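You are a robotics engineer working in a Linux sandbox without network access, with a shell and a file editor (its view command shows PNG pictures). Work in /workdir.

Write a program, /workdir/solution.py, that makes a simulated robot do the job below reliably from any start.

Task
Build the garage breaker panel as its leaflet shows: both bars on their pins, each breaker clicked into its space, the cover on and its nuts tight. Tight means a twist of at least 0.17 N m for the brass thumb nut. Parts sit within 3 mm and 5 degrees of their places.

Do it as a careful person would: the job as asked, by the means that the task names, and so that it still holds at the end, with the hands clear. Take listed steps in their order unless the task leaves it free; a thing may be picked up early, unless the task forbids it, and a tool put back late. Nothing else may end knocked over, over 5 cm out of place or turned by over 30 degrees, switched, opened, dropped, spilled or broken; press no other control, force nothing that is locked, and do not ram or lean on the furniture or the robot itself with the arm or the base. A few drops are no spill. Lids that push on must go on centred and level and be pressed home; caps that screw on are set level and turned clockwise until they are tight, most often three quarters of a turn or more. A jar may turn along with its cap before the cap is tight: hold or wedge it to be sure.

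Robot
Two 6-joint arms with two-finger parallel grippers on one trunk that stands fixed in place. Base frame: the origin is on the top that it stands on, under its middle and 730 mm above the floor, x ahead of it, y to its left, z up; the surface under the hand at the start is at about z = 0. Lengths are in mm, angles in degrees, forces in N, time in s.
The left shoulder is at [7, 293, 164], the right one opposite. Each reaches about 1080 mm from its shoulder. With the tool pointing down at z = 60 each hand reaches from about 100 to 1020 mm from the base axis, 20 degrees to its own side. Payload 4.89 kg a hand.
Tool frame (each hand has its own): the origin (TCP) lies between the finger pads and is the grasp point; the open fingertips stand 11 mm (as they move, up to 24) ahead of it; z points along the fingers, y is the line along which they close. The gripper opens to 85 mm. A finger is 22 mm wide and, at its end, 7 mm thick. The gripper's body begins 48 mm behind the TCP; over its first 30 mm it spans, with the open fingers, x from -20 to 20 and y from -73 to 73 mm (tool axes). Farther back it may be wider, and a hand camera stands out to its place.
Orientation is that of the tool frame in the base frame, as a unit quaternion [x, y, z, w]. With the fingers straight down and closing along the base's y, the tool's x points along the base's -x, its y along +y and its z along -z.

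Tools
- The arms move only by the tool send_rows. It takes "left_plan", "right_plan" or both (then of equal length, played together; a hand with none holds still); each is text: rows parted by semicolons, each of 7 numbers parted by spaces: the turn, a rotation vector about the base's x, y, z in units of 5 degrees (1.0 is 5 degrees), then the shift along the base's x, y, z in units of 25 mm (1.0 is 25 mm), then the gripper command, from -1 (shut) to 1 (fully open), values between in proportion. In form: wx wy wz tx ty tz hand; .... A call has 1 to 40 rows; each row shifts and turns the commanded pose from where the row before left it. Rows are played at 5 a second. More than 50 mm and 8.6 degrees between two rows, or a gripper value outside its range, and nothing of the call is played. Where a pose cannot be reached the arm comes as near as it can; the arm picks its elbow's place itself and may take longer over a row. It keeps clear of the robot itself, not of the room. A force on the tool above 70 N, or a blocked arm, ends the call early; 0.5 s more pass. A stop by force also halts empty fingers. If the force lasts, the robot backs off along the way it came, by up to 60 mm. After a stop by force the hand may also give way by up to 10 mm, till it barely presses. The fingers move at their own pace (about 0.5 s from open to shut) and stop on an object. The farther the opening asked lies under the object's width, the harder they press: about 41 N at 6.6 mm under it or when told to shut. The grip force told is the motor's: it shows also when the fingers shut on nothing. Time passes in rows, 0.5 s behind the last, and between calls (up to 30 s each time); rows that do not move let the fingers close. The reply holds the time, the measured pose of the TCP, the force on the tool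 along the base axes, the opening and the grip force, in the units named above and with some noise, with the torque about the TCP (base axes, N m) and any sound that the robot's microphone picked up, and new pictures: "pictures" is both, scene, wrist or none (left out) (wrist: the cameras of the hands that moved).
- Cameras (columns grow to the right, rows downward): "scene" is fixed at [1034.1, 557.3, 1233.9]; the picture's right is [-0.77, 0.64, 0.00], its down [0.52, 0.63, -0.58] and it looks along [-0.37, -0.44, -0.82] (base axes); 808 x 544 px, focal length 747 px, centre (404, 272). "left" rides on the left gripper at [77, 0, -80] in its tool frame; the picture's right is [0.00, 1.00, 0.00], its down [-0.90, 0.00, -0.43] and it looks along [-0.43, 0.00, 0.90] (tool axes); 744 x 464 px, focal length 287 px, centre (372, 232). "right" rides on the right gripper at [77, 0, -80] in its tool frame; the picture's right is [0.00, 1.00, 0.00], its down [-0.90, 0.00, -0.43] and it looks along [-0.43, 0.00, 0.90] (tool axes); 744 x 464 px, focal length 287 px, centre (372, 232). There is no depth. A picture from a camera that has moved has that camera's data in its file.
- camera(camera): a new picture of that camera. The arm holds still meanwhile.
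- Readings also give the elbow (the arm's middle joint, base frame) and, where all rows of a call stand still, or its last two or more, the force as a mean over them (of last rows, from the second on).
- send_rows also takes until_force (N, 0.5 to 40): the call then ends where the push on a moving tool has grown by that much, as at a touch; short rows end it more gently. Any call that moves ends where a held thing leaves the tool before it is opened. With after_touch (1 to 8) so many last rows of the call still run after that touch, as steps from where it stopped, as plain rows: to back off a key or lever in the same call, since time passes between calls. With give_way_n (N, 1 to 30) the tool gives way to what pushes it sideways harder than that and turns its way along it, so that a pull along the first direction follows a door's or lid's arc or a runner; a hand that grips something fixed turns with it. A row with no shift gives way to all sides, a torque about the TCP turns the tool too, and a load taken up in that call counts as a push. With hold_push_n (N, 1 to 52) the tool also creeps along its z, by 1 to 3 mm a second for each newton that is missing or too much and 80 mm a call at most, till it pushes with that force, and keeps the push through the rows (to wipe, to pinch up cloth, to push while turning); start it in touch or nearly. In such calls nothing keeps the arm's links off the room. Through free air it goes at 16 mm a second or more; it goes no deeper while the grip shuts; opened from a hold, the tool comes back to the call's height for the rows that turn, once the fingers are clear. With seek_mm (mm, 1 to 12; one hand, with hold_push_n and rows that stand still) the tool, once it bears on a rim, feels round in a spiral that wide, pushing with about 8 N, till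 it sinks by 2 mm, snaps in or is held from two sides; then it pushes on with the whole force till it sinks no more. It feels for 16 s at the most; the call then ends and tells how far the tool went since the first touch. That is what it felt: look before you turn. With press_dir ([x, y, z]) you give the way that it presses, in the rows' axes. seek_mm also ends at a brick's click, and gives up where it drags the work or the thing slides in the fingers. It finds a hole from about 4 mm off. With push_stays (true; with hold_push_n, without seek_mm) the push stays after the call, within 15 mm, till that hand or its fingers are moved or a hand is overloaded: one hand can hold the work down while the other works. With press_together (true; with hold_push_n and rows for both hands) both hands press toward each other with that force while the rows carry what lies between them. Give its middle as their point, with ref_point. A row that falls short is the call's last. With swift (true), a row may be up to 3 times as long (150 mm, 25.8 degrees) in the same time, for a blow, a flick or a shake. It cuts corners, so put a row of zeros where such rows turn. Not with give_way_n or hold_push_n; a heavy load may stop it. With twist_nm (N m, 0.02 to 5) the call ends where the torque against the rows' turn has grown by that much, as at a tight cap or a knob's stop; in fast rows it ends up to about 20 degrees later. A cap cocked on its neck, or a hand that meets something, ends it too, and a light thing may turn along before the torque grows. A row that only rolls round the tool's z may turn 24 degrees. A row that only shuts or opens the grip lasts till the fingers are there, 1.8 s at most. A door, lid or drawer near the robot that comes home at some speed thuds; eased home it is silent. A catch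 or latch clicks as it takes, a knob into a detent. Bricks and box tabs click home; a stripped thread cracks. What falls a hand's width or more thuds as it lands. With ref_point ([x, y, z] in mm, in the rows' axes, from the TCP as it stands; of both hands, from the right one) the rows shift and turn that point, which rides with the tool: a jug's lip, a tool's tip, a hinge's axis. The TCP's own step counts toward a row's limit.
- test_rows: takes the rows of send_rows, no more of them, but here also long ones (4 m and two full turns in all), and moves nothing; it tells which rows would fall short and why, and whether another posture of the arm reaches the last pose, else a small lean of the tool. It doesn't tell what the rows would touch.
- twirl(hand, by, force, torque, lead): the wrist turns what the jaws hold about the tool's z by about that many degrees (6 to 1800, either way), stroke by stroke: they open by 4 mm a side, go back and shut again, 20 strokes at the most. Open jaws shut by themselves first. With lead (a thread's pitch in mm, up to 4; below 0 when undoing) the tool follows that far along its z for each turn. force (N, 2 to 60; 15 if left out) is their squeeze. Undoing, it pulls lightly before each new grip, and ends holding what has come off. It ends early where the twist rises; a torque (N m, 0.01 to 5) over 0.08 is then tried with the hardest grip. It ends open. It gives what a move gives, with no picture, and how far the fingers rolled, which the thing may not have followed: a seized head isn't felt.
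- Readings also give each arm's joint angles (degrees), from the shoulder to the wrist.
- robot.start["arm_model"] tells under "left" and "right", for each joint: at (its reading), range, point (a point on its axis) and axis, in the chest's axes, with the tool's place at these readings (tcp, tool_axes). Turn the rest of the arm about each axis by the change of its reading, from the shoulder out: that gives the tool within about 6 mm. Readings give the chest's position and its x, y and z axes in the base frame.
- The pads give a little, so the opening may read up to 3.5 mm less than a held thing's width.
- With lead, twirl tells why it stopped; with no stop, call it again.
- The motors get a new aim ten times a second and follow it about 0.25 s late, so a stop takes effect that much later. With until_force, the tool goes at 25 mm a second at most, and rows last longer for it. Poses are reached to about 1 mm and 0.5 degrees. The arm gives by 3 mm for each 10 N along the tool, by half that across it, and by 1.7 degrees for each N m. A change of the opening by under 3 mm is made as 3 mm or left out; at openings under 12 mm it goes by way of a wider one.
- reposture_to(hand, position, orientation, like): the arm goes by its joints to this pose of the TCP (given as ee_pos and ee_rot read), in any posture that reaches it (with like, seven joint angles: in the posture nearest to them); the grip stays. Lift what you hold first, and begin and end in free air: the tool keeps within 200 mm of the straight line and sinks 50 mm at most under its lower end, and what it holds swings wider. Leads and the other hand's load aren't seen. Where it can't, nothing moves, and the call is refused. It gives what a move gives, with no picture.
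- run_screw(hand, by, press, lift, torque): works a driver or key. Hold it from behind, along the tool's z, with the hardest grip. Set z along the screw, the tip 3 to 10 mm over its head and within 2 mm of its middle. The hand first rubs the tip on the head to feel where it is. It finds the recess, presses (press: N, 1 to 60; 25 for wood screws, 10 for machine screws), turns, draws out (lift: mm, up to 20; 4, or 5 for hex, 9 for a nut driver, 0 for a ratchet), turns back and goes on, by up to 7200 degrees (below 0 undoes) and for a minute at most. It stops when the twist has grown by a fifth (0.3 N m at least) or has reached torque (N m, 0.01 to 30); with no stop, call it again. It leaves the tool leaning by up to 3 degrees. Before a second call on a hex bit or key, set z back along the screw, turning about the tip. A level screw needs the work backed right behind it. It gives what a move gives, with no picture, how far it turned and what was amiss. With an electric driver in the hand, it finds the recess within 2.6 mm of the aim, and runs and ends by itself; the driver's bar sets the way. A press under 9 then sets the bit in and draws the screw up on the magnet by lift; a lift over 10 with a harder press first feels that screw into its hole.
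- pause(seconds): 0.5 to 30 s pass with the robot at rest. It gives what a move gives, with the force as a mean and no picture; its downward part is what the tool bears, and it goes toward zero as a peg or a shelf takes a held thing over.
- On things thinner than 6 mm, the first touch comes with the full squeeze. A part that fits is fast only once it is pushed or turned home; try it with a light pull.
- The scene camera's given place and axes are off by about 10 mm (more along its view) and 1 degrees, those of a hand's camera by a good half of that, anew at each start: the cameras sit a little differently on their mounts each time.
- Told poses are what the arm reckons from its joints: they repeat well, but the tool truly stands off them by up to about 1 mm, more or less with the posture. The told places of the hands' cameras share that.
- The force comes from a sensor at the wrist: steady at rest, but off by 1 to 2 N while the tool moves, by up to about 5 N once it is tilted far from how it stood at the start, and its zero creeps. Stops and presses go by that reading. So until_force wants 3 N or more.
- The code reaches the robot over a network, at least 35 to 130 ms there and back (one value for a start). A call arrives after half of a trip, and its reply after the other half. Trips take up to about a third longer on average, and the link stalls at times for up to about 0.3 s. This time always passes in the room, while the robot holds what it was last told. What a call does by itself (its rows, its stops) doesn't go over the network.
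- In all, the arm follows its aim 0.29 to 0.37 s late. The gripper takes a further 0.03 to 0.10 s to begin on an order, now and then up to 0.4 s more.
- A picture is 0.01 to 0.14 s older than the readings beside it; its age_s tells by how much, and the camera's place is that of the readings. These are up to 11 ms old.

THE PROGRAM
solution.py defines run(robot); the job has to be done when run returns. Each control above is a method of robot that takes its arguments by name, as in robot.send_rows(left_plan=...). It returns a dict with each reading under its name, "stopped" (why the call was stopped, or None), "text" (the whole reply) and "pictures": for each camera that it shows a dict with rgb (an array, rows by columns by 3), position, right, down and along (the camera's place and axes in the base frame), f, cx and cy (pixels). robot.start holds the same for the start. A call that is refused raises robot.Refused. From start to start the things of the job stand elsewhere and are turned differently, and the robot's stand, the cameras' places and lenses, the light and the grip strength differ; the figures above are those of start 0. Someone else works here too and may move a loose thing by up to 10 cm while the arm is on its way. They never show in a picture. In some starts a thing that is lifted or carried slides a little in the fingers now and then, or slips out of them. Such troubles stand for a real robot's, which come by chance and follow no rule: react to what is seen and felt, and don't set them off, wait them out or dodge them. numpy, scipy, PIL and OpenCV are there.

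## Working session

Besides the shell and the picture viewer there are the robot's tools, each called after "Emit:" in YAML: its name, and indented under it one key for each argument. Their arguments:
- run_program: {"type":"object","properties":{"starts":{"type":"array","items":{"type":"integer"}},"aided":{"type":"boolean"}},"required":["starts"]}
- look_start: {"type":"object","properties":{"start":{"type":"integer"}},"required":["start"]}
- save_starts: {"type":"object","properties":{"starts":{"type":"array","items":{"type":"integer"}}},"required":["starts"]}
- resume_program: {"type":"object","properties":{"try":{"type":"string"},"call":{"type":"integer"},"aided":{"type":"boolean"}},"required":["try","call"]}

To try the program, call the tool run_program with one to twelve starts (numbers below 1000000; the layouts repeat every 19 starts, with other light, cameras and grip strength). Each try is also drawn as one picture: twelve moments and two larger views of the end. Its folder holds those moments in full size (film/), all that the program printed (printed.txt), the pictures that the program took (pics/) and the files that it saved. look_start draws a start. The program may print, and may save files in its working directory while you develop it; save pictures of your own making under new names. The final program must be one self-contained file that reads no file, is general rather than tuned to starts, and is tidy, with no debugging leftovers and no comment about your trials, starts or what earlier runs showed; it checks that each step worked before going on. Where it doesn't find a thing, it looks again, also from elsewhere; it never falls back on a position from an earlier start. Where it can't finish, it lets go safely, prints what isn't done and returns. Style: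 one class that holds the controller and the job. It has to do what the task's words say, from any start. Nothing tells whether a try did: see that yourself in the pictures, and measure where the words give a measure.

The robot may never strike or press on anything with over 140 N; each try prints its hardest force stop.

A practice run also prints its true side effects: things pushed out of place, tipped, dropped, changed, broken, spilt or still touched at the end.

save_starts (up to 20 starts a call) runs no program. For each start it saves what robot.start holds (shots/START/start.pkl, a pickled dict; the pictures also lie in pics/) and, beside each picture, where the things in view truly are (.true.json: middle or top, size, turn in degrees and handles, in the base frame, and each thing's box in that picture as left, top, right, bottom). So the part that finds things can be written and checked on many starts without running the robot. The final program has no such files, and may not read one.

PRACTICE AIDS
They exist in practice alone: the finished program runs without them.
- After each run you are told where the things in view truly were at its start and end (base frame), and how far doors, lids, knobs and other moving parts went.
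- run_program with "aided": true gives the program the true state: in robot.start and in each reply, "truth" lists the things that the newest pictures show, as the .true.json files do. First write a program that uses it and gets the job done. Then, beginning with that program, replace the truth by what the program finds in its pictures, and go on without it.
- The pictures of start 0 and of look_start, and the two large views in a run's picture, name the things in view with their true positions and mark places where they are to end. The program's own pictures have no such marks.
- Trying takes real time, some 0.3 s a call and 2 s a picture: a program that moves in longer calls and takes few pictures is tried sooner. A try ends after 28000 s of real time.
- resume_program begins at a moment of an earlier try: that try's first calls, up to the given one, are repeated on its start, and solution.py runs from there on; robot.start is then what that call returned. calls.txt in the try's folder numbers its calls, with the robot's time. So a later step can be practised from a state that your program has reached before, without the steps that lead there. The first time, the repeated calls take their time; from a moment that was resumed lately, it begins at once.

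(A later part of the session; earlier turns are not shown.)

```bash
cd /workdir; mkdir -p v; python3 -c "
import pickle, cv2, numpy as np
ims=[]
for i in range(19):
    s=pickle.load(open(f'shots/{i}/start.pkl','rb'))
    im=s['pictures']['scene']['rgb'][:,:,::-1].copy()
    cv2.putText(im,str(i),(10,30),0,1,(0,255,255),2)
    ims.append(im)
ims.append(ims[0]*0)
for k in range(5):
    a=ims[4*k:4*k+4]
    cv2.imwrite(f'v/sc{k}.png',np.vstack([np.hstack(a[:2]),np.hstack(a[2:])]))
"
python3 - <<'E'
import json,pickle
for i in range(19):
    T={}
    for c in ('scene','left','right'):
        for t in json.load(open(f'/workdir/shots/{i}/pics/000_{c}.true.json'))['things']:
            T[(t['name'],tuple(t['centre']))]=t
    s=pickle.load(open(f'/workdir/shots/{i}/start.pkl','rb'))
    print('---',i,s['left_ee_pos'],s['right_ee_pos'],s['chest position'], s['pictures']['scene']['position'], s['pictures']['left']['f'],s['pictures']['right']['f'])
    for k in sorted(T):
        t=T[k]; print('  ',t['name'],t['centre'],t['size'],t['yaw'],t['tilt'],t['foot_top_z'], {a:b for a,b in t.items() if a not in('name','centre','size','yaw','tilt','foot_top_z','box')} or '')
E
```

```text
--- 0 [556.8, 68.3, 348.3] [596.9, -491.2, 349.9] [0.1, 0.0, 163.9] [1034.1  557.3 1233.9] 287.0 287.0
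   blue breaker [638.0, -428.0, 18.0] [19.0, 74.0, 66.0] -95.0 75 [0.0, 35.0] 
   blue breaker [704.0, -192.0, 45.0] [19.0, 74.0, 66.0] -91.0 0 [12.0, 78.0] 
   blue breaker [708.0, -247.0, 21.0] [19.0, 74.0, 66.0] 1.0 90 [12.0, 31.0] 
   blue breaker [708.0, 66.0, 21.0] [19.0, 74.0, 66.0] 0.0 79 [0.0, 42.0] 
   brass thumb nut [588.0, 14.0, 19.0] [25.0, 25.0, 14.0] -90.0 0 [12.0, 26.0] 
   brass thumb nut [644.0, 124.0, 19.0] [25.0, 25.0, 14.0] -121.0 0 [12.0, 26.0] 
   garage breaker panel [475.0, 10.0, 47.0] [300.0, 170.0, 70.0] 90.0 0 [12.0, 82.0] 
   green double breaker [535.0, -255.0, 31.0] [38.0, 74.0, 66.0] 83.0 90 [12.0, 50.0] 
   ground bar [450.0, -295.0, 26.0] [120.0, 12.0, 13.0] 90.0 0 [19.0, 32.0] 
   neutral bar [400.0, -295.0, 26.0] [120.0, 12.0, 13.0] 90.0 0 [19.0, 32.0] 
   panel cover [535.0, 315.0, 34.0] [300.0, 170.0, 20.0] 180.0 0 [24.0, 44.0] 
   red breaker [618.0, -194.0, 21.0] [19.0, 74.0, 66.0] -24.0 90 [12.0, 31.0] 
   red breaker [692.0, -119.0, 21.0] [19.0, 74.0, 66.0] 25.0 90 [12.0, 31.0] 
   red breaker [701.0, -7.0, 21.0] [19.0, 74.0, 66.0] -1.0 90 [12.0, 31.0] 
   white double breaker [520.0, -359.0, 31.0] [38.0, 74.0, 66.0] -113.0 90 [12.0, 50.0] 
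   yellow breaker [391.0, -410.0, 21.0] [19.0, 74.0, 66.0] -90.0 90 [12.0, 31.0] 
--- 1 [557.2, 64.1, 281.7] [615.0, -460.2, 272.7] [-0.2, -0.1, 164.0] [1102.2 -554.1  900.7] 287.0 287.0
   blue breaker [587.0, -291.0, 45.0] [19.0, 74.0, 66.0] 91.0 0 [12.0, 78.0] 
   blue breaker [663.0, -399.0, 21.0] [19.0, 74.0, 66.0] 105.0 90 [12.0, 31.0] 
   blue breaker [685.0, -272.0, 21.0] [19.0, 74.0, 66.0] -42.0 90 [12.0, 31.0] 
   blue breaker [767.0, 100.0, 19.0] [19.0, 74.0, 66.0] 1.0 86 [0.0, 37.0] 
   brass thumb nut [769.0, 5.0, 7.0] [25.0, 25.0, 14.0] 51.0 0 [0.0, 14.0] 
   brass thumb nut [770.0, -141.0, 9.0] [25.0, 25.0, 14.0] 99.0 31 [-5.0, 24.0] 
   garage breaker panel [526.0, -31.0, 47.0] [300.0, 170.0, 70.0] 91.0 0 [12.0, 82.0] 
   green double breaker [586.0, -229.0, 45.0] [38.0, 74.0, 66.0] 91.0 0 [12.0, 78.0] 
   ground bar [509.0, -337.0, 26.0] [120.0, 12.0, 13.0] 91.0 0 [19.0, 32.0] 
   neutral bar [459.0, -338.0, 26.0] [120.0, 12.0, 13.0] 91.0 0 [19.0, 32.0] 
   panel cover [578.0, 275.0, 34.0] [300.0, 170.0, 20.0] -179.0 0 [24.0, 44.0] 
   red breaker [568.0, -342.0, 21.0] [19.0, 74.0, 66.0] 87.0 90 [12.0, 31.0] 
   red breaker [663.0, -105.0, 21.0] [19.0, 74.0, 66.0] 59.0 90 [12.0, 31.0] 
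   red breaker [758.0, -465.0, 17.0] [19.0, 74.0, 66.0] -89.0 96 [-2.0, 37.0] 
   white double breaker [769.0, -277.0, 30.0] [38.0, 74.0, 66.0] 1.0 86 [0.0, 60.0] 
   yellow breaker [543.0, -461.0, 19.0] [19.0, 74.0, 66.0] -89.0 93 [-1.0, 39.0] 
--- 2 [542.1, 144.4, 365.2] [639.5, -363.6, 301.5] [0.0, -0.0, 164.0] [1154.1  656.   640.7] 287.0 287.0
   blue breaker [503.0, -183.0, 21.0] [19.0, 74.0, 66.0] -91.0 90 [12.0, 31.0] 
   blue breaker [650.0, -306.0, 21.0] [19.0, 74.0, 66.0] 125.0 90 [12.0, 31.0] 
   blue breaker [679.0, -395.0, 21.0] [19.0, 74.0, 66.0] -88.0 90 [12.0, 31.0] 
   blue breaker [690.0, -153.0, 21.0] [19.0, 74.0, 66.0] -115.0 90 [12.0, 31.0] 
   brass thumb nut [756.0, 5.0, 19.0] [25.0, 25.0, 14.0] -4.0 0 [12.0, 26.0] 
   brass thumb nut [759.0, 93.0, 19.0] [25.0, 25.0, 14.0] -101.0 0 [12.0, 26.0] 
   garage breaker panel [538.0, 21.0, 47.0] [300.0, 170.0, 70.0] 93.0 0 [12.0, 82.0] 
   green double breaker [800.0, -176.0, 27.0] [38.0, 74.0, 66.0] 1.0 75 [0.0, 54.0] 
   ground bar [532.0, -285.0, 26.0] [120.0, 12.0, 13.0] 93.0 0 [19.0, 32.0] 
   neutral bar [482.0, -288.0, 26.0] [120.0, 12.0, 13.0] 93.0 0 [19.0, 32.0] 
   panel cover [580.0, 329.0, 34.0] [300.0, 170.0, 20.0] -177.0 0 [24.0, 44.0] 
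   red breaker [607.0, -381.0, 21.0] [19.0, 74.0, 66.0] -93.0 90 [12.0, 31.0] 
   red breaker [714.0, -105.0, 45.0] [19.0, 74.0, 66.0] 93.0 0 [12.0, 78.0] 
   red breaker [738.0, -326.0, 21.0] [19.0, 74.0, 66.0] 176.0 90 [12.0, 31.0] 
   white double breaker [685.0, -24.0, 31.0] [38.0, 74.0, 66.0] -113.0 90 [12.0, 50.0] 
   yellow breaker [433.0, -323.0, 17.0] [19.0, 74.0, 66.0] -177.0 105 [-3.0, 38.0] 
--- 3 [551.5, 101.6, 276.9] [555.2, -423.6, 305.7] [-0.1, -0.1, 164.0] [996.  706.8 673.2] 287.0 287.0
   blue breaker [431.0, -180.0, 21.0] [19.0, 74.0, 66.0] -100.0 90 [12.0, 31.0] 
   blue breaker [543.0, -254.0, 21.0] [19.0, 74.0, 66.0] -106.0 90 [12.0, 31.0] 
   blue breaker [626.0, -54.0, 21.0] [19.0, 74.0, 66.0] -21.0 90 [12.0, 31.0] 
   blue breaker [725.0, -189.0, 18.0] [19.0, 74.0, 66.0] -1.0 78 [0.0, 36.0] 
   brass thumb nut [634.0, -180.0, 19.0] [25.0, 25.0, 14.0] -49.0 0 [12.0, 26.0] 
   brass thumb nut [711.0, 35.0, 19.0] [25.0, 25.0, 14.0] -55.0 0 [12.0, 26.0] 
   garage breaker panel [482.0, 26.0, 47.0] [300.0, 170.0, 70.0] 89.0 0 [12.0, 82.0] 
   green double breaker [535.0, -174.0, 45.0] [38.0, 74.0, 66.0] 89.0 0 [12.0, 78.0] 
   ground bar [453.0, -279.0, 26.0] [120.0, 12.0, 13.0] 89.0 0 [19.0, 32.0] 
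   neutral bar [403.0, -278.0, 26.0] [120.0, 12.0, 13.0] 89.0 0 [19.0, 32.0] 
   panel cover [546.0, 330.0, 34.0] [300.0, 170.0, 20.0] 179.0 0 [24.0, 44.0] 
   red breaker [351.0, -308.0, 17.0] [19.0, 74.0, 66.0] 179.0 105 [-3.0, 37.0] 
   red breaker [517.0, -350.0, 21.0] [19.0, 74.0, 66.0] -99.0 90 [12.0, 31.0] 
   red breaker [602.0, -362.0, 21.0] [19.0, 74.0, 66.0] -15.0 90 [12.0, 31.0] 
   white double breaker [647.0, -238.0, 45.0] [38.0, 74.0, 66.0] 89.0 0 [12.0, 78.0] 
   yellow breaker [716.0, -334.0, 19.0] [19.0, 74.0, 66.0] -1.0 72 [0.0, 39.0] 
--- 4 [602.4, -1.3, 287.6] [392.6, -400.6, 302.0] [-0.1, -0.1, 164.0] [1076.3 -969.3 1046.4] 287.0 287.0
   blue breaker [524.0, -349.0, 21.0] [19.0, 74.0, 66.0] 145.0 90 [12.0, 31.0] 
   blue breaker [586.0, -173.0, 45.0] [19.0, 74.0, 66.0] 1.0 0 [12.0, 78.0] 
   blue breaker [623.0, -218.0, 21.0] [19.0, 74.0, 66.0] 134.0 90 [12.0, 31.0] 
   blue breaker [631.0, -430.0, 21.0] [19.0, 74.0, 66.0] -147.0 90 [12.0, 31.0] 
   brass thumb nut [599.0, 24.0, 19.0] [25.0, 25.0, 14.0] -3.0 0 [12.0, 26.0] 
   brass thumb nut [655.0, -121.0, 19.0] [25.0, 25.0, 14.0] 141.0 0 [12.0, 26.0] 
   garage breaker panel [469.0, -43.0, 47.0] [300.0, 170.0, 70.0] 89.0 0 [12.0, 82.0] 
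   green double breaker [520.0, -243.0, 45.0] [38.0, 74.0, 66.0] 89.0 0 [12.0, 78.0] 
   ground bar [438.0, -347.0, 26.0] [120.0, 12.0, 13.0] 89.0 0 [19.0, 32.0] 
   neutral bar [388.0, -346.0, 26.0] [120.0, 12.0, 13.0] 89.0 0 [19.0, 32.0] 
   panel cover [536.0, 261.0, 34.0] [300.0, 170.0, 20.0] 179.0 0 [24.0, 44.0] 
   red breaker [549.0, -460.0, 21.0] [19.0, 74.0, 66.0] -110.0 90 [12.0, 31.0] 
   red breaker [687.0, -53.0, 21.0] [19.0, 74.0, 66.0] -50.0 90 [12.0, 31.0] 
   red breaker [708.0, -353.0, 18.0] [19.0, 74.0, 66.0] -3.0 75 [0.0, 36.0] 
   white double breaker [632.0, -335.0, 31.0] [38.0, 74.0, 66.0] -30.0 90 [12.0, 50.0] 
   yellow breaker [408.0, -475.0, 18.0] [19.0, 74.0, 66.0] -91.0 89 [0.0, 37.0] 
--- 5 [550.1, 110.0, 329.6] [488.4, -276.0, 334.3] [0.0, -0.1, 164.0] [1360.5  875.2  906.6] 287.0 287.0
   blue breaker [628.0, -256.0, 21.0] [19.0, 74.0, 66.0] -121.0 90 [12.0, 31.0] 
   blue breaker [744.0, -296.0, 45.0] [19.0, 74.0, 66.0] 91.0 0 [12.0, 78.0] 
   blue breaker [772.0, 26.0, 21.0] [19.0, 74.0, 66.0] 127.0 90 [12.0, 31.0] 
   blue breaker [818.0, -212.0, 19.0] [19.0, 74.0, 66.0] 1.0 77 [0.0, 37.0] 
   brass thumb nut [762.0, 73.0, 19.0] [25.0, 25.0, 14.0] 11.0 0 [12.0, 26.0] 
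   brass thumb nut [811.0, 90.0, 9.0] [25.0, 25.0, 14.0] -147.0 36 [-6.0, 25.0] 
   garage breaker panel [572.0, 25.0, 47.0] [300.0, 170.0, 70.0] 91.0 0 [12.0, 82.0] 
   green double breaker [630.0, -173.0, 45.0] [38.0, 74.0, 66.0] 91.0 0 [12.0, 78.0] 
   ground bar [551.0, -280.0, 26.0] [120.0, 12.0, 13.0] 91.0 0 [19.0, 32.0] 
   neutral bar [501.0, -281.0, 26.0] [120.0, 12.0, 13.0] 91.0 0 [19.0, 32.0] 
   panel cover [629.0, 331.0, 34.0] [300.0, 170.0, 20.0] -179.0 0 [24.0, 44.0] 
   red breaker [534.0, -380.0, 21.0] [19.0, 74.0, 66.0] -141.0 90 [12.0, 31.0] 
   red breaker [703.0, -123.0, 21.0] [19.0, 74.0, 66.0] 177.0 90 [12.0, 31.0] 
   red breaker [774.0, -401.0, 20.0] [19.0, 74.0, 66.0] -89.0 87 [0.0, 39.0] 
   white double breaker [728.0, -209.0, 31.0] [38.0, 74.0, 66.0] -94.0 90 [12.0, 50.0] 
   yellow breaker [647.0, -402.0, 19.0] [19.0, 74.0, 66.0] -89.0 99 [-4.0, 43.0] 
--- 6 [491.1, 600.3, 326.2] [474.9, 1.0, 341.0] [-0.2, -0.1, 164.1] [ 109.3 -771.5  706.5] 287.0 287.0
   blue breaker [217.0, 222.0, 21.0] [19.0, 74.0, 66.0] 152.0 90 [12.0, 31.0] 
   blue breaker [223.0, 25.0, 21.0] [19.0, 74.0, 66.0] 145.0 90 [12.0, 31.0] 
   blue breaker [294.0, 347.0, 21.0] [19.0, 74.0, 66.0] 73.0 90 [12.0, 31.0] 
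   blue breaker [386.0, 222.0, 21.0] [19.0, 74.0, 66.0] 68.0 90 [12.0, 31.0] 
   brass thumb nut [169.0, -94.0, 7.0] [25.0, 25.0, 14.0] 69.0 180 [0.0, 14.0] 
   brass thumb nut [314.0, -24.0, 19.0] [25.0, 25.0, 14.0] -96.0 0 [12.0, 26.0] 
   garage breaker panel [436.0, -29.0, 47.0] [300.0, 170.0, 70.0] -92.0 0 [12.0, 82.0] 
   green double breaker [299.0, 201.0, 31.0] [38.0, 74.0, 66.0] 12.0 90 [12.0, 50.0] 
   ground bar [470.0, 276.0, 26.0] [120.0, 12.0, 13.0] -92.0 0 [19.0, 32.0] 
   neutral bar [520.0, 274.0, 26.0] [120.0, 12.0, 13.0] -92.0 0 [19.0, 32.0] 
   panel cover [368.0, -332.0, 34.0] [300.0, 170.0, 20.0] -2.0 0 [24.0, 44.0] 
   red breaker [212.0, 296.0, 21.0] [19.0, 74.0, 66.0] -180.0 90 [12.0, 31.0] 
   red breaker [304.0, -152.0, 21.0] [19.0, 74.0, 66.0] 166.0 90 [12.0, 31.0] 
   red breaker [390.0, 296.0, 45.0] [19.0, 74.0, 66.0] -92.0 0 [12.0, 78.0] 
   white double breaker [349.0, 403.0, 29.0] [38.0, 74.0, 66.0] 88.0 71 [0.0, 58.0] 
   yellow breaker [528.0, 394.0, 20.0] [19.0, 74.0, 66.0] 88.0 89 [0.0, 41.0] 
--- 7 [557.5, 65.6, 313.4] [639.1, -384.4, 259.1] [-0.0, -0.1, 164.0] [1084.2  579.2 1215.4] 287.0 287.0
   blue breaker [530.0, -423.0, 19.0] [19.0, 74.0, 66.0] -90.0 79 [0.0, 38.0] 
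   blue breaker [595.0, -154.0, 21.0] [19.0, 74.0, 66.0] -154.0 90 [12.0, 31.0] 
   blue breaker [616.0, -2.0, 21.0] [19.0, 74.0, 66.0] -106.0 90 [12.0, 31.0] 
   blue breaker [668.0, -331.0, 21.0] [19.0, 74.0, 66.0] 127.0 90 [12.0, 31.0] 
   brass thumb nut [646.0, 127.0, 19.0] [25.0, 25.0, 14.0] -141.0 0 [12.0, 26.0] 
   brass thumb nut [714.0, -264.0, 9.0] [25.0, 25.0, 14.0] 165.0 35 [-5.0, 24.0] 
   garage breaker panel [475.0, 10.0, 47.0] [300.0, 170.0, 70.0] 90.0 0 [12.0, 82.0] 
   green double breaker [533.0, -249.0, 31.0] [38.0, 74.0, 66.0] -91.0 90 [12.0, 50.0] 
   ground bar [450.0, -295.0, 26.0] [120.0, 12.0, 13.0] 90.0 0 [19.0, 32.0] 
   neutral bar [400.0, -295.0, 26.0] [120.0, 12.0, 13.0] 90.0 0 [19.0, 32.0] 
   panel cover [535.0, 315.0, 34.0] [300.0, 170.0, 20.0] 180.0 0 [24.0, 44.0] 
   red breaker [519.0, -352.0, 21.0] [19.0, 74.0, 66.0] 140.0 90 [12.0, 31.0] 
   red breaker [643.0, -375.0, 45.0] [19.0, 74.0, 66.0] 90.0 0 [12.0, 78.0] 
   red breaker [727.0, -118.0, 17.0] [19.0, 74.0, 66.0] 0.0 99 [-4.0, 37.0] 
   white double breaker [643.0, -251.0, 45.0] [38.0, 74.0, 66.0] 90.0 0 [12.0, 78.0] 
   yellow breaker [650.0, -425.0, 18.0] [19.0, 74.0, 66.0] -90.0 76 [0.0, 36.0] 
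--- 8 [557.8, 62.9, 355.8] [527.6, -502.2, 352.7] [0.1, 0.1, 164.0] [ 1265.7 -1094.1  1377.2] 287.0 287.0
   blue breaker [389.0, -166.0, 21.0] [19.0, 74.0, 66.0] -87.0 90 [12.0, 31.0] 
   blue breaker [652.0, -51.0, 21.0] [19.0, 74.0, 66.0] -126.0 90 [12.0, 31.0] 
   blue breaker [701.0, -261.0, 18.0] [19.0, 74.0, 66.0] -1.0 91 [0.0, 36.0] 
   blue breaker [701.0, 37.0, 19.0] [19.0, 74.0, 66.0] -1.0 93 [-1.0, 40.0] 
   brass thumb nut [615.0, -102.0, 19.0] [25.0, 25.0, 14.0] 139.0 0 [12.0, 26.0] 
   brass thumb nut [673.0, 99.0, 19.0] [25.0, 25.0, 14.0] 139.0 0 [12.0, 26.0] 
   garage breaker panel [461.0, 35.0, 47.0] [300.0, 170.0, 70.0] 89.0 0 [12.0, 82.0] 
   green double breaker [511.0, -165.0, 45.0] [38.0, 74.0, 66.0] 89.0 0 [12.0, 78.0] 
   ground bar [428.0, -269.0, 26.0] [120.0, 12.0, 13.0] 89.0 0 [19.0, 32.0] 
   neutral bar [379.0, -268.0, 26.0] [120.0, 12.0, 13.0] 89.0 0 [19.0, 32.0] 
   panel cover [529.0, 339.0, 34.0] [300.0, 170.0, 20.0] 179.0 0 [24.0, 44.0] 
   red breaker [508.0, -289.0, 45.0] [19.0, 74.0, 66.0] 88.0 0 [12.0, 78.0] 
   red breaker [651.0, -196.0, 21.0] [19.0, 74.0, 66.0] 142.0 90 [12.0, 31.0] 
   red breaker [692.0, -376.0, 19.0] [19.0, 74.0, 66.0] -2.0 93 [-1.0, 39.0] 
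   white double breaker [505.0, -334.0, 31.0] [38.0, 74.0, 66.0] -114.0 90 [12.0, 50.0] 
   yellow breaker [416.0, -403.0, 17.0] [19.0, 74.0, 66.0] -92.0 104 [-3.0, 36.0] 
--- 9 [543.6, 139.7, 287.2] [477.2, -405.1, 302.1] [-0.1, 0.0, 163.9] [1198.2 -957.6  954.7] 287.0 287.0
   blue breaker [450.0, -238.0, 18.0] [19.0, 74.0, 66.0] -179.0 75 [0.0, 36.0] 
   blue breaker [672.0, -189.0, 21.0] [19.0, 74.0, 66.0] -122.0 90 [12.0, 31.0] 
   blue breaker [694.0, -257.0, 21.0] [19.0, 74.0, 66.0] -90.0 90 [12.0, 31.0] 
   blue breaker [797.0, -320.0, 21.0] [19.0, 74.0, 66.0] 16.0 90 [12.0, 31.0] 
   brass thumb nut [735.0, 139.0, 19.0] [25.0, 25.0, 14.0] -177.0 0 [12.0, 26.0] 
   brass thumb nut [800.0, 120.0, 19.0] [25.0, 25.0, 14.0] -50.0 0 [12.0, 26.0] 
   garage breaker panel [543.0, 55.0, 47.0] [300.0, 170.0, 70.0] -95.0 0 [12.0, 82.0] 
   green double breaker [823.0, -12.0, 28.0] [38.0, 74.0, 66.0] 0.0 88 [0.0, 55.0] 
   ground bar [550.0, -295.0, 26.0] [120.0, 12.0, 13.0] 90.0 0 [19.0, 32.0] 
   neutral bar [500.0, -295.0, 26.0] [120.0, 12.0, 13.0] 90.0 0 [19.0, 32.0] 
   panel cover [635.0, 315.0, 34.0] [300.0, 170.0, 20.0] 180.0 0 [24.0, 44.0] 
   red breaker [675.0, -421.0, 19.0] [19.0, 74.0, 66.0] -90.0 91 [0.0, 38.0] 
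   red breaker [743.0, -127.0, 45.0] [19.0, 74.0, 66.0] 90.0 0 [12.0, 78.0] 
   red breaker [773.0, -397.0, 21.0] [19.0, 74.0, 66.0] -91.0 90 [12.0, 31.0] 
   white double breaker [792.0, -240.0, 31.0] [38.0, 74.0, 66.0] 5.0 90 [12.0, 50.0] 
   yellow breaker [608.0, -391.0, 21.0] [19.0, 74.0, 66.0] -79.0 90 [12.0, 31.0] 
--- 10 [559.5, 44.6, 273.4] [482.8, -284.9, 319.5] [0.0, -0.1, 163.8] [1193.8  660.9 1171.1] 287.0 287.0
   blue breaker [541.0, -413.0, 21.0] [19.0, 74.0, 66.0] -91.0 90 [12.0, 31.0] 
   blue breaker [647.0, -214.0, 21.0] [19.0, 74.0, 66.0] -179.0 90 [12.0, 31.0] 
   blue breaker [709.0, -65.0, 21.0] [19.0, 74.0, 66.0] -24.0 90 [12.0, 31.0] 
   blue breaker [825.0, 46.0, 17.0] [19.0, 74.0, 66.0] 0.0 100 [-4.0, 37.0] 
   brass thumb nut [559.0, -190.0, 19.0] [25.0, 25.0, 14.0] -33.0 0 [12.0, 26.0] 
   brass thumb nut [736.0, 62.0, 19.0] [25.0, 25.0, 14.0] 111.0 0 [12.0, 26.0] 
   garage breaker panel [566.0, 8.0, 47.0] [300.0, 170.0, 70.0] -97.0 0 [12.0, 82.0] 
   green double breaker [662.0, -322.0, 31.0] [38.0, 74.0, 66.0] 140.0 90 [12.0, 50.0] 
   ground bar [550.0, -295.0, 26.0] [120.0, 12.0, 13.0] 90.0 0 [19.0, 32.0] 
   neutral bar [500.0, -295.0, 26.0] [120.0, 12.0, 13.0] 90.0 0 [19.0, 32.0] 
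   panel cover [635.0, 315.0, 34.0] [300.0, 170.0, 20.0] 180.0 0 [24.0, 44.0] 
   red breaker [454.0, -230.0, 19.0] [19.0, 74.0, 66.0] 180.0 91 [0.0, 38.0] 
   red breaker [707.0, -245.0, 21.0] [19.0, 74.0, 66.0] -174.0 90 [12.0, 31.0] 
   red breaker [763.0, -172.0, 21.0] [19.0, 74.0, 66.0] -91.0 90 [12.0, 31.0] 
   white double breaker [800.0, -255.0, 31.0] [38.0, 74.0, 66.0] -8.0 90 [12.0, 50.0] 
   yellow breaker [629.0, -425.0, 18.0] [19.0, 74.0, 66.0] -90.0 95 [-2.0, 38.0] 
--- 11 [552.8, 96.3, 322.1] [568.5, -509.6, 359.3] [0.1, -0.0, 163.9] [1255.3 -924.3  950.6] 287.0 287.0
   blue breaker [623.0, -294.0, 45.0] [19.0, 74.0, 66.0] 98.0 0 [12.0, 78.0] 
   blue breaker [654.0, -37.0, 21.0] [19.0, 74.0, 66.0] 118.0 90 [12.0, 31.0] 
   blue breaker [688.0, 27.0, 21.0] [19.0, 74.0, 66.0] 31.0 90 [12.0, 31.0] 
   blue breaker [702.0, -298.0, 17.0] [19.0, 74.0, 66.0] -2.0 108 [-3.0, 37.0] 
   brass thumb nut [582.0, 55.0, 19.0] [25.0, 25.0, 14.0] 67.0 0 [12.0, 26.0] 
   brass thumb nut [708.0, -110.0, 12.0] [25.0, 25.0, 14.0] 92.0 90 [-5.0, 28.0] 
   garage breaker panel [468.0, 23.0, 47.0] [300.0, 170.0, 70.0] 88.0 0 [12.0, 82.0] 
   green double breaker [527.0, -202.0, 31.0] [38.0, 74.0, 66.0] 13.0 90 [12.0, 50.0] 
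   ground bar [433.0, -281.0, 26.0] [120.0, 12.0, 13.0] 88.0 0 [19.0, 32.0] 
   neutral bar [383.0, -279.0, 26.0] [120.0, 12.0, 13.0] 88.0 0 [19.0, 32.0] 
   panel cover [537.0, 326.0, 34.0] [300.0, 170.0, 20.0] 178.0 0 [24.0, 44.0] 
   red breaker [626.0, -349.0, 21.0] [19.0, 74.0, 66.0] -91.0 90 [12.0, 31.0] 
   red breaker [652.0, -421.0, 17.0] [19.0, 74.0, 66.0] -92.0 106 [-3.0, 36.0] 
   red breaker [715.0, 133.0, 18.0] [19.0, 74.0, 66.0] -2.0 99 [-4.0, 40.0] 
   white double breaker [681.0, -190.0, 31.0] [38.0, 74.0, 66.0] 16.0 90 [12.0, 50.0] 
   yellow breaker [488.0, -384.0, 21.0] [19.0, 74.0, 66.0] -130.0 90 [12.0, 31.0] 
--- 12 [652.2, 69.2, 271.1] [522.3, -511.2, 335.1] [0.0, -0.1, 164.1] [ 919.6 -554.4  953.8] 287.0 287.0
   blue breaker [496.0, -221.0, 21.0] [19.0, 74.0, 66.0] 171.0 90 [12.0, 31.0] 
   blue breaker [507.0, -419.0, 19.0] [19.0, 74.0, 66.0] -90.0 87 [0.0, 39.0] 
   blue breaker [643.0, -313.0, 45.0] [19.0, 74.0, 66.0] 90.0 0 [12.0, 78.0] 
   blue breaker [711.0, -92.0, 20.0] [19.0, 74.0, 66.0] 0.0 71 [0.0, 40.0] 
   brass thumb nut [676.0, 10.0, 19.0] [25.0, 25.0, 14.0] -122.0 0 [12.0, 26.0] 
   brass thumb nut [714.0, 124.0, 9.0] [25.0, 25.0, 14.0] -63.0 37 [-6.0, 25.0] 
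   garage breaker panel [475.0, 10.0, 47.0] [300.0, 170.0, 70.0] 90.0 0 [12.0, 82.0] 
   green double breaker [405.0, -430.0, 27.0] [38.0, 74.0, 66.0] -90.0 98 [-4.0, 57.0] 
   ground bar [450.0, -295.0, 26.0] [120.0, 12.0, 13.0] 90.0 0 [19.0, 32.0] 
   neutral bar [400.0, -295.0, 26.0] [120.0, 12.0, 13.0] 90.0 0 [19.0, 32.0] 
   panel cover [535.0, 315.0, 34.0] [300.0, 170.0, 20.0] 180.0 0 [24.0, 44.0] 
   red breaker [577.0, -211.0, 21.0] [19.0, 74.0, 66.0] 175.0 90 [12.0, 31.0] 
   red breaker [678.0, -430.0, 17.0] [19.0, 74.0, 66.0] -90.0 98 [-3.0, 37.0] 
   red breaker [709.0, -268.0, 21.0] [19.0, 74.0, 66.0] 5.0 90 [12.0, 31.0] 
   white double breaker [586.0, -391.0, 31.0] [38.0, 74.0, 66.0] -92.0 90 [12.0, 50.0] 
   yellow breaker [535.0, -309.0, 21.0] [19.0, 74.0, 66.0] -123.0 90 [12.0, 31.0] 
--- 13 [474.3, 17.9, 271.0] [482.7, -435.7, 344.1] [0.1, -0.1, 164.1] [1383.6 -743.5 1003.8] 287.0 287.0
   blue breaker [454.0, -425.0, 17.0] [19.0, 74.0, 66.0] -90.0 107 [-3.0, 38.0] 
   blue breaker [595.0, 53.0, 21.0] [19.0, 74.0, 66.0] -165.0 90 [12.0, 31.0] 
   blue breaker [643.0, -313.0, 45.0] [19.0, 74.0, 66.0] 90.0 0 [12.0, 78.0] 
   blue breaker [643.0, -189.0, 45.0] [19.0, 74.0, 66.0] 90.0 0 [12.0, 78.0] 
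   brass thumb nut [617.0, -42.0, 19.0] [25.0, 25.0, 14.0] 115.0 0 [12.0, 26.0] 
   brass thumb nut [635.0, 114.0, 19.0] [25.0, 25.0, 14.0] -108.0 0 [12.0, 26.0] 
   garage breaker panel [475.0, 10.0, 47.0] [300.0, 170.0, 70.0] 90.0 0 [12.0, 82.0] 
   green double breaker [544.0, -232.0, 31.0] [38.0, 74.0, 66.0] -140.0 90 [12.0, 50.0] 
   ground bar [450.0, -295.0, 26.0] [120.0, 12.0, 13.0] 90.0 0 [19.0, 32.0] 
   neutral bar [400.0, -295.0, 26.0] [120.0, 12.0, 13.0] 90.0 0 [19.0, 32.0] 
   panel cover [535.0, 315.0, 34.0] [300.0, 170.0, 20.0] 180.0 0 [24.0, 44.0] 
   red breaker [552.0, -329.0, 21.0] [19.0, 74.0, 66.0] -49.0 90 [12.0, 31.0] 
   red breaker [589.0, -408.0, 21.0] [19.0, 74.0, 66.0] -94.0 90 [12.0, 31.0] 
   red breaker [717.0, -143.0, 19.0] [19.0, 74.0, 66.0] 0.0 77 [0.0, 38.0] 
   white double breaker [643.0, -251.0, 45.0] [38.0, 74.0, 66.0] 90.0 0 [12.0, 78.0] 
   yellow breaker [721.0, -392.0, 17.0] [19.0, 74.0, 66.0] 0.0 105 [-3.0, 38.0] 
--- 14 [552.7, 97.5, 260.3] [416.4, -375.8, 344.1] [0.0, 0.2, 164.0] [1091.4  621.8  689.2] 287.0 287.0
   blue breaker [366.0, -390.0, 21.0] [19.0, 74.0, 66.0] -129.0 90 [12.0, 31.0] 
   blue breaker [487.0, -318.0, 21.0] [19.0, 74.0, 66.0] -169.0 90 [12.0, 31.0] 
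   blue breaker [598.0, -66.0, 21.0] [19.0, 74.0, 66.0] -33.0 90 [12.0, 31.0] 
   blue breaker [713.0, -372.0, 17.0] [19.0, 74.0, 66.0] -1.0 104 [-3.0, 36.0] 
   brass thumb nut [612.0, 46.0, 19.0] [25.0, 25.0, 14.0] 143.0 0 [12.0, 26.0] 
   brass thumb nut [710.0, -120.0, 7.0] [25.0, 25.0, 14.0] -51.0 0 [0.0, 14.0] 
   garage breaker panel [467.0, 14.0, 47.0] [300.0, 170.0, 70.0] 89.0 0 [12.0, 82.0] 
   green double breaker [520.0, -186.0, 45.0] [38.0, 74.0, 66.0] 89.0 0 [12.0, 78.0] 
   ground bar [439.0, -291.0, 26.0] [120.0, 12.0, 13.0] 89.0 0 [19.0, 32.0] 
   neutral bar [389.0, -291.0, 26.0] [120.0, 12.0, 13.0] 89.0 0 [19.0, 32.0] 
   panel cover [530.0, 318.0, 34.0] [300.0, 170.0, 20.0] 179.0 0 [24.0, 44.0] 
   red breaker [466.0, -424.0, 18.0] [19.0, 74.0, 66.0] -91.0 96 [-3.0, 38.0] 
   red breaker [575.0, -248.0, 21.0] [19.0, 74.0, 66.0] 159.0 90 [12.0, 31.0] 
   red breaker [639.0, -412.0, 21.0] [19.0, 74.0, 66.0] -91.0 76 [0.0, 42.0] 
   white double breaker [423.0, -180.0, 31.0] [38.0, 74.0, 66.0] -124.0 90 [12.0, 50.0] 
   yellow breaker [707.0, -249.0, 19.0] [19.0, 74.0, 66.0] -1.0 78 [0.0, 38.0] 
--- 15 [537.5, 160.0, 299.0] [636.1, -453.7, 287.3] [0.2, -0.0, 164.0] [1169.   929.   875.5] 287.0 287.0
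   blue breaker [595.0, 17.0, 21.0] [19.0, 74.0, 66.0] -23.0 90 [12.0, 31.0] 
   blue breaker [635.0, -160.0, 45.0] [19.0, 74.0, 66.0] 91.0 0 [12.0, 78.0] 
   blue breaker [707.0, 13.0, 19.0] [19.0, 74.0, 66.0] 1.0 85 [0.0, 38.0] 
   blue breaker [709.0, -363.0, 19.0] [19.0, 74.0, 66.0] 1.0 104 [-5.0, 43.0] 
   brass thumb nut [584.0, -102.0, 19.0] [25.0, 25.0, 14.0] 112.0 0 [12.0, 26.0] 
   brass thumb nut [593.0, 86.0, 19.0] [25.0, 25.0, 14.0] 22.0 0 [12.0, 26.0] 
   garage breaker panel [464.0, 37.0, 47.0] [300.0, 170.0, 70.0] 91.0 0 [12.0, 82.0] 
   green double breaker [522.0, -161.0, 45.0] [38.0, 74.0, 66.0] 91.0 0 [12.0, 78.0] 
   ground bar [444.0, -268.0, 26.0] [120.0, 12.0, 13.0] 91.0 0 [19.0, 32.0] 
   neutral bar [394.0, -269.0, 26.0] [120.0, 12.0, 13.0] 91.0 0 [19.0, 32.0] 
   panel cover [520.0, 343.0, 34.0] [300.0, 170.0, 20.0] -179.0 0 [24.0, 44.0] 
   red breaker [342.0, -339.0, 17.0] [19.0, 74.0, 66.0] -179.0 106 [-3.0, 37.0] 
   red breaker [546.0, -283.0, 21.0] [19.0, 74.0, 66.0] -86.0 90 [12.0, 31.0] 
   red breaker [715.0, -78.0, 17.0] [19.0, 74.0, 66.0] 1.0 96 [-2.0, 37.0] 
   white double breaker [621.0, -219.0, 31.0] [38.0, 74.0, 66.0] -101.0 90 [12.0, 50.0] 
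   yellow breaker [526.0, -400.0, 17.0] [19.0, 74.0, 66.0] -89.0 102 [-3.0, 38.0] 
--- 16 [555.4, 84.3, 348.5] [653.6, -281.8, 271.5] [-0.0, 0.0, 163.9] [1054.   525.2  835.6] 287.0 287.0
   blue breaker [448.0, -276.0, 45.0] [19.0, 74.0, 66.0] 6.0 0 [12.0, 78.0] 
   blue breaker [503.0, -177.0, 21.0] [19.0, 74.0, 66.0] 174.0 90 [12.0, 31.0] 
   blue breaker [640.0, -310.0, 21.0] [19.0, 74.0, 66.0] 37.0 90 [12.0, 31.0] 
   blue breaker [665.0, 67.0, 20.0] [19.0, 74.0, 66.0] -1.0 78 [0.0, 39.0] 
   brass thumb nut [549.0, -32.0, 19.0] [25.0, 25.0, 14.0] -176.0 0 [12.0, 26.0] 
   brass thumb nut [639.0, 145.0, 19.0] [25.0, 25.0, 14.0] -14.0 0 [12.0, 26.0] 
   garage breaker panel [425.0, 33.0, 47.0] [300.0, 170.0, 70.0] 89.0 0 [12.0, 82.0] 
   green double breaker [408.0, -153.0, 31.0] [38.0, 74.0, 66.0] 114.0 90 [12.0, 50.0] 
   ground bar [394.0, -272.0, 26.0] [120.0, 12.0, 13.0] 89.0 0 [19.0, 32.0] 
   neutral bar [344.0, -271.0, 26.0] [120.0, 12.0, 13.0] 89.0 0 [19.0, 32.0] 
   panel cover [491.0, 337.0, 34.0] [300.0, 170.0, 20.0] 179.0 0 [24.0, 44.0] 
   red breaker [497.0, -299.0, 21.0] [19.0, 74.0, 66.0] -149.0 90 [12.0, 31.0] 
   red breaker [602.0, -150.0, 21.0] [19.0, 74.0, 66.0] 112.0 90 [12.0, 31.0] 
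   red breaker [669.0, -385.0, 17.0] [19.0, 74.0, 66.0] -1.0 102 [-3.0, 36.0] 
   white double breaker [588.0, -231.0, 45.0] [38.0, 74.0, 66.0] 89.0 0 [12.0, 78.0] 
   yellow breaker [452.0, -379.0, 21.0] [19.0, 74.0, 66.0] -100.0 90 [12.0, 31.0] 
--- 17 [631.6, 52.9, 269.2] [653.5, -282.1, 271.6] [0.0, 0.1, 164.1] [1019.   -49.2 1062.4] 287.0 287.0
   blue breaker [486.0, -209.0, 21.0] [19.0, 74.0, 66.0] -92.0 90 [12.0, 31.0] 
   blue breaker [575.0, -258.0, 45.0] [19.0, 74.0, 66.0] 90.0 0 [12.0, 78.0] 
   blue breaker [700.0, -171.0, 21.0] [19.0, 74.0, 66.0] 142.0 90 [12.0, 31.0] 
   blue breaker [735.0, -286.0, 21.0] [19.0, 74.0, 66.0] -35.0 90 [12.0, 31.0] 
   brass thumb nut [644.0, -11.0, 19.0] [25.0, 25.0, 14.0] -10.0 0 [12.0, 26.0] 
   brass thumb nut [717.0, 141.0, 19.0] [25.0, 25.0, 14.0] 29.0 0 [12.0, 26.0] 
   garage breaker panel [520.0, 3.0, 47.0] [300.0, 170.0, 70.0] 90.0 0 [12.0, 82.0] 
   green double breaker [758.0, -57.0, 30.0] [38.0, 74.0, 66.0] 0.0 74 [0.0, 59.0] 
   ground bar [495.0, -302.0, 26.0] [120.0, 12.0, 13.0] 90.0 0 [19.0, 32.0] 
   neutral bar [445.0, -302.0, 26.0] [120.0, 12.0, 13.0] 90.0 0 [19.0, 32.0] 
   panel cover [581.0, 308.0, 34.0] [300.0, 170.0, 20.0] 180.0 0 [24.0, 44.0] 
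   red breaker [401.0, -300.0, 19.0] [19.0, 74.0, 66.0] 180.0 75 [0.0, 39.0] 
   red breaker [598.0, -326.0, 21.0] [19.0, 74.0, 66.0] -57.0 90 [12.0, 31.0] 
   red breaker [686.0, -94.0, 21.0] [19.0, 74.0, 66.0] 41.0 90 [12.0, 31.0] 
   white double breaker [720.0, -368.0, 31.0] [38.0, 74.0, 66.0] -93.0 90 [12.0, 50.0] 
   yellow breaker [606.0, -415.0, 21.0] [19.0, 74.0, 66.0] -99.0 90 [12.0, 31.0] 
--- 18 [551.6, 101.4, 332.7] [586.9, -451.5, 320.0] [-0.2, 0.2, 164.1] [1057.3 -506.8  875.8] 287.0 287.0
   blue breaker [547.0, -284.0, 45.0] [19.0, 74.0, 66.0] -163.0 0 [12.0, 78.0] 
   blue breaker [615.0, 86.0, 21.0] [19.0, 74.0, 66.0] 159.0 90 [12.0, 31.0] 
   blue breaker [629.0, 1.0, 21.0] [19.0, 74.0, 66.0] 169.0 90 [12.0, 31.0] 
   blue breaker [674.0, -299.0, 21.0] [19.0, 74.0, 66.0] 5.0 90 [12.0, 31.0] 
   brass thumb nut [396.0, -160.0, 19.0] [25.0, 25.0, 14.0] -79.0 0 [12.0, 26.0] 
   brass thumb nut [742.0, 7.0, 7.0] [25.0, 25.0, 14.0] 154.0 180 [0.0, 14.0] 
   garage breaker panel [484.0, 50.0, 47.0] [300.0, 170.0, 70.0] 87.0 0 [12.0, 82.0] 
   green double breaker [525.0, -193.0, 31.0] [38.0, 74.0, 66.0] -46.0 90 [12.0, 50.0] 
   ground bar [442.0, -253.0, 26.0] [120.0, 12.0, 13.0] 87.0 0 [19.0, 32.0] 
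   neutral bar [393.0, -250.0, 26.0] [120.0, 12.0, 13.0] 87.0 0 [19.0, 32.0] 
   panel cover [560.0, 352.0, 34.0] [300.0, 170.0, 20.0] 177.0 0 [24.0, 44.0] 
   red breaker [398.0, -364.0, 22.0] [19.0, 74.0, 66.0] -93.0 72 [0.0, 45.0] 
   red breaker [631.0, -367.0, 21.0] [19.0, 74.0, 66.0] -92.0 90 [12.0, 31.0] 
   red breaker [644.0, -95.0, 45.0] [19.0, 74.0, 66.0] 87.0 0 [12.0, 78.0] 
   white double breaker [695.0, -191.0, 31.0] [38.0, 74.0, 66.0] -5.0 90 [12.0, 50.0] 
   yellow breaker [487.0, -293.0, 21.0] [19.0, 74.0, 66.0] -173.0 90 [12.0, 31.0] 
```

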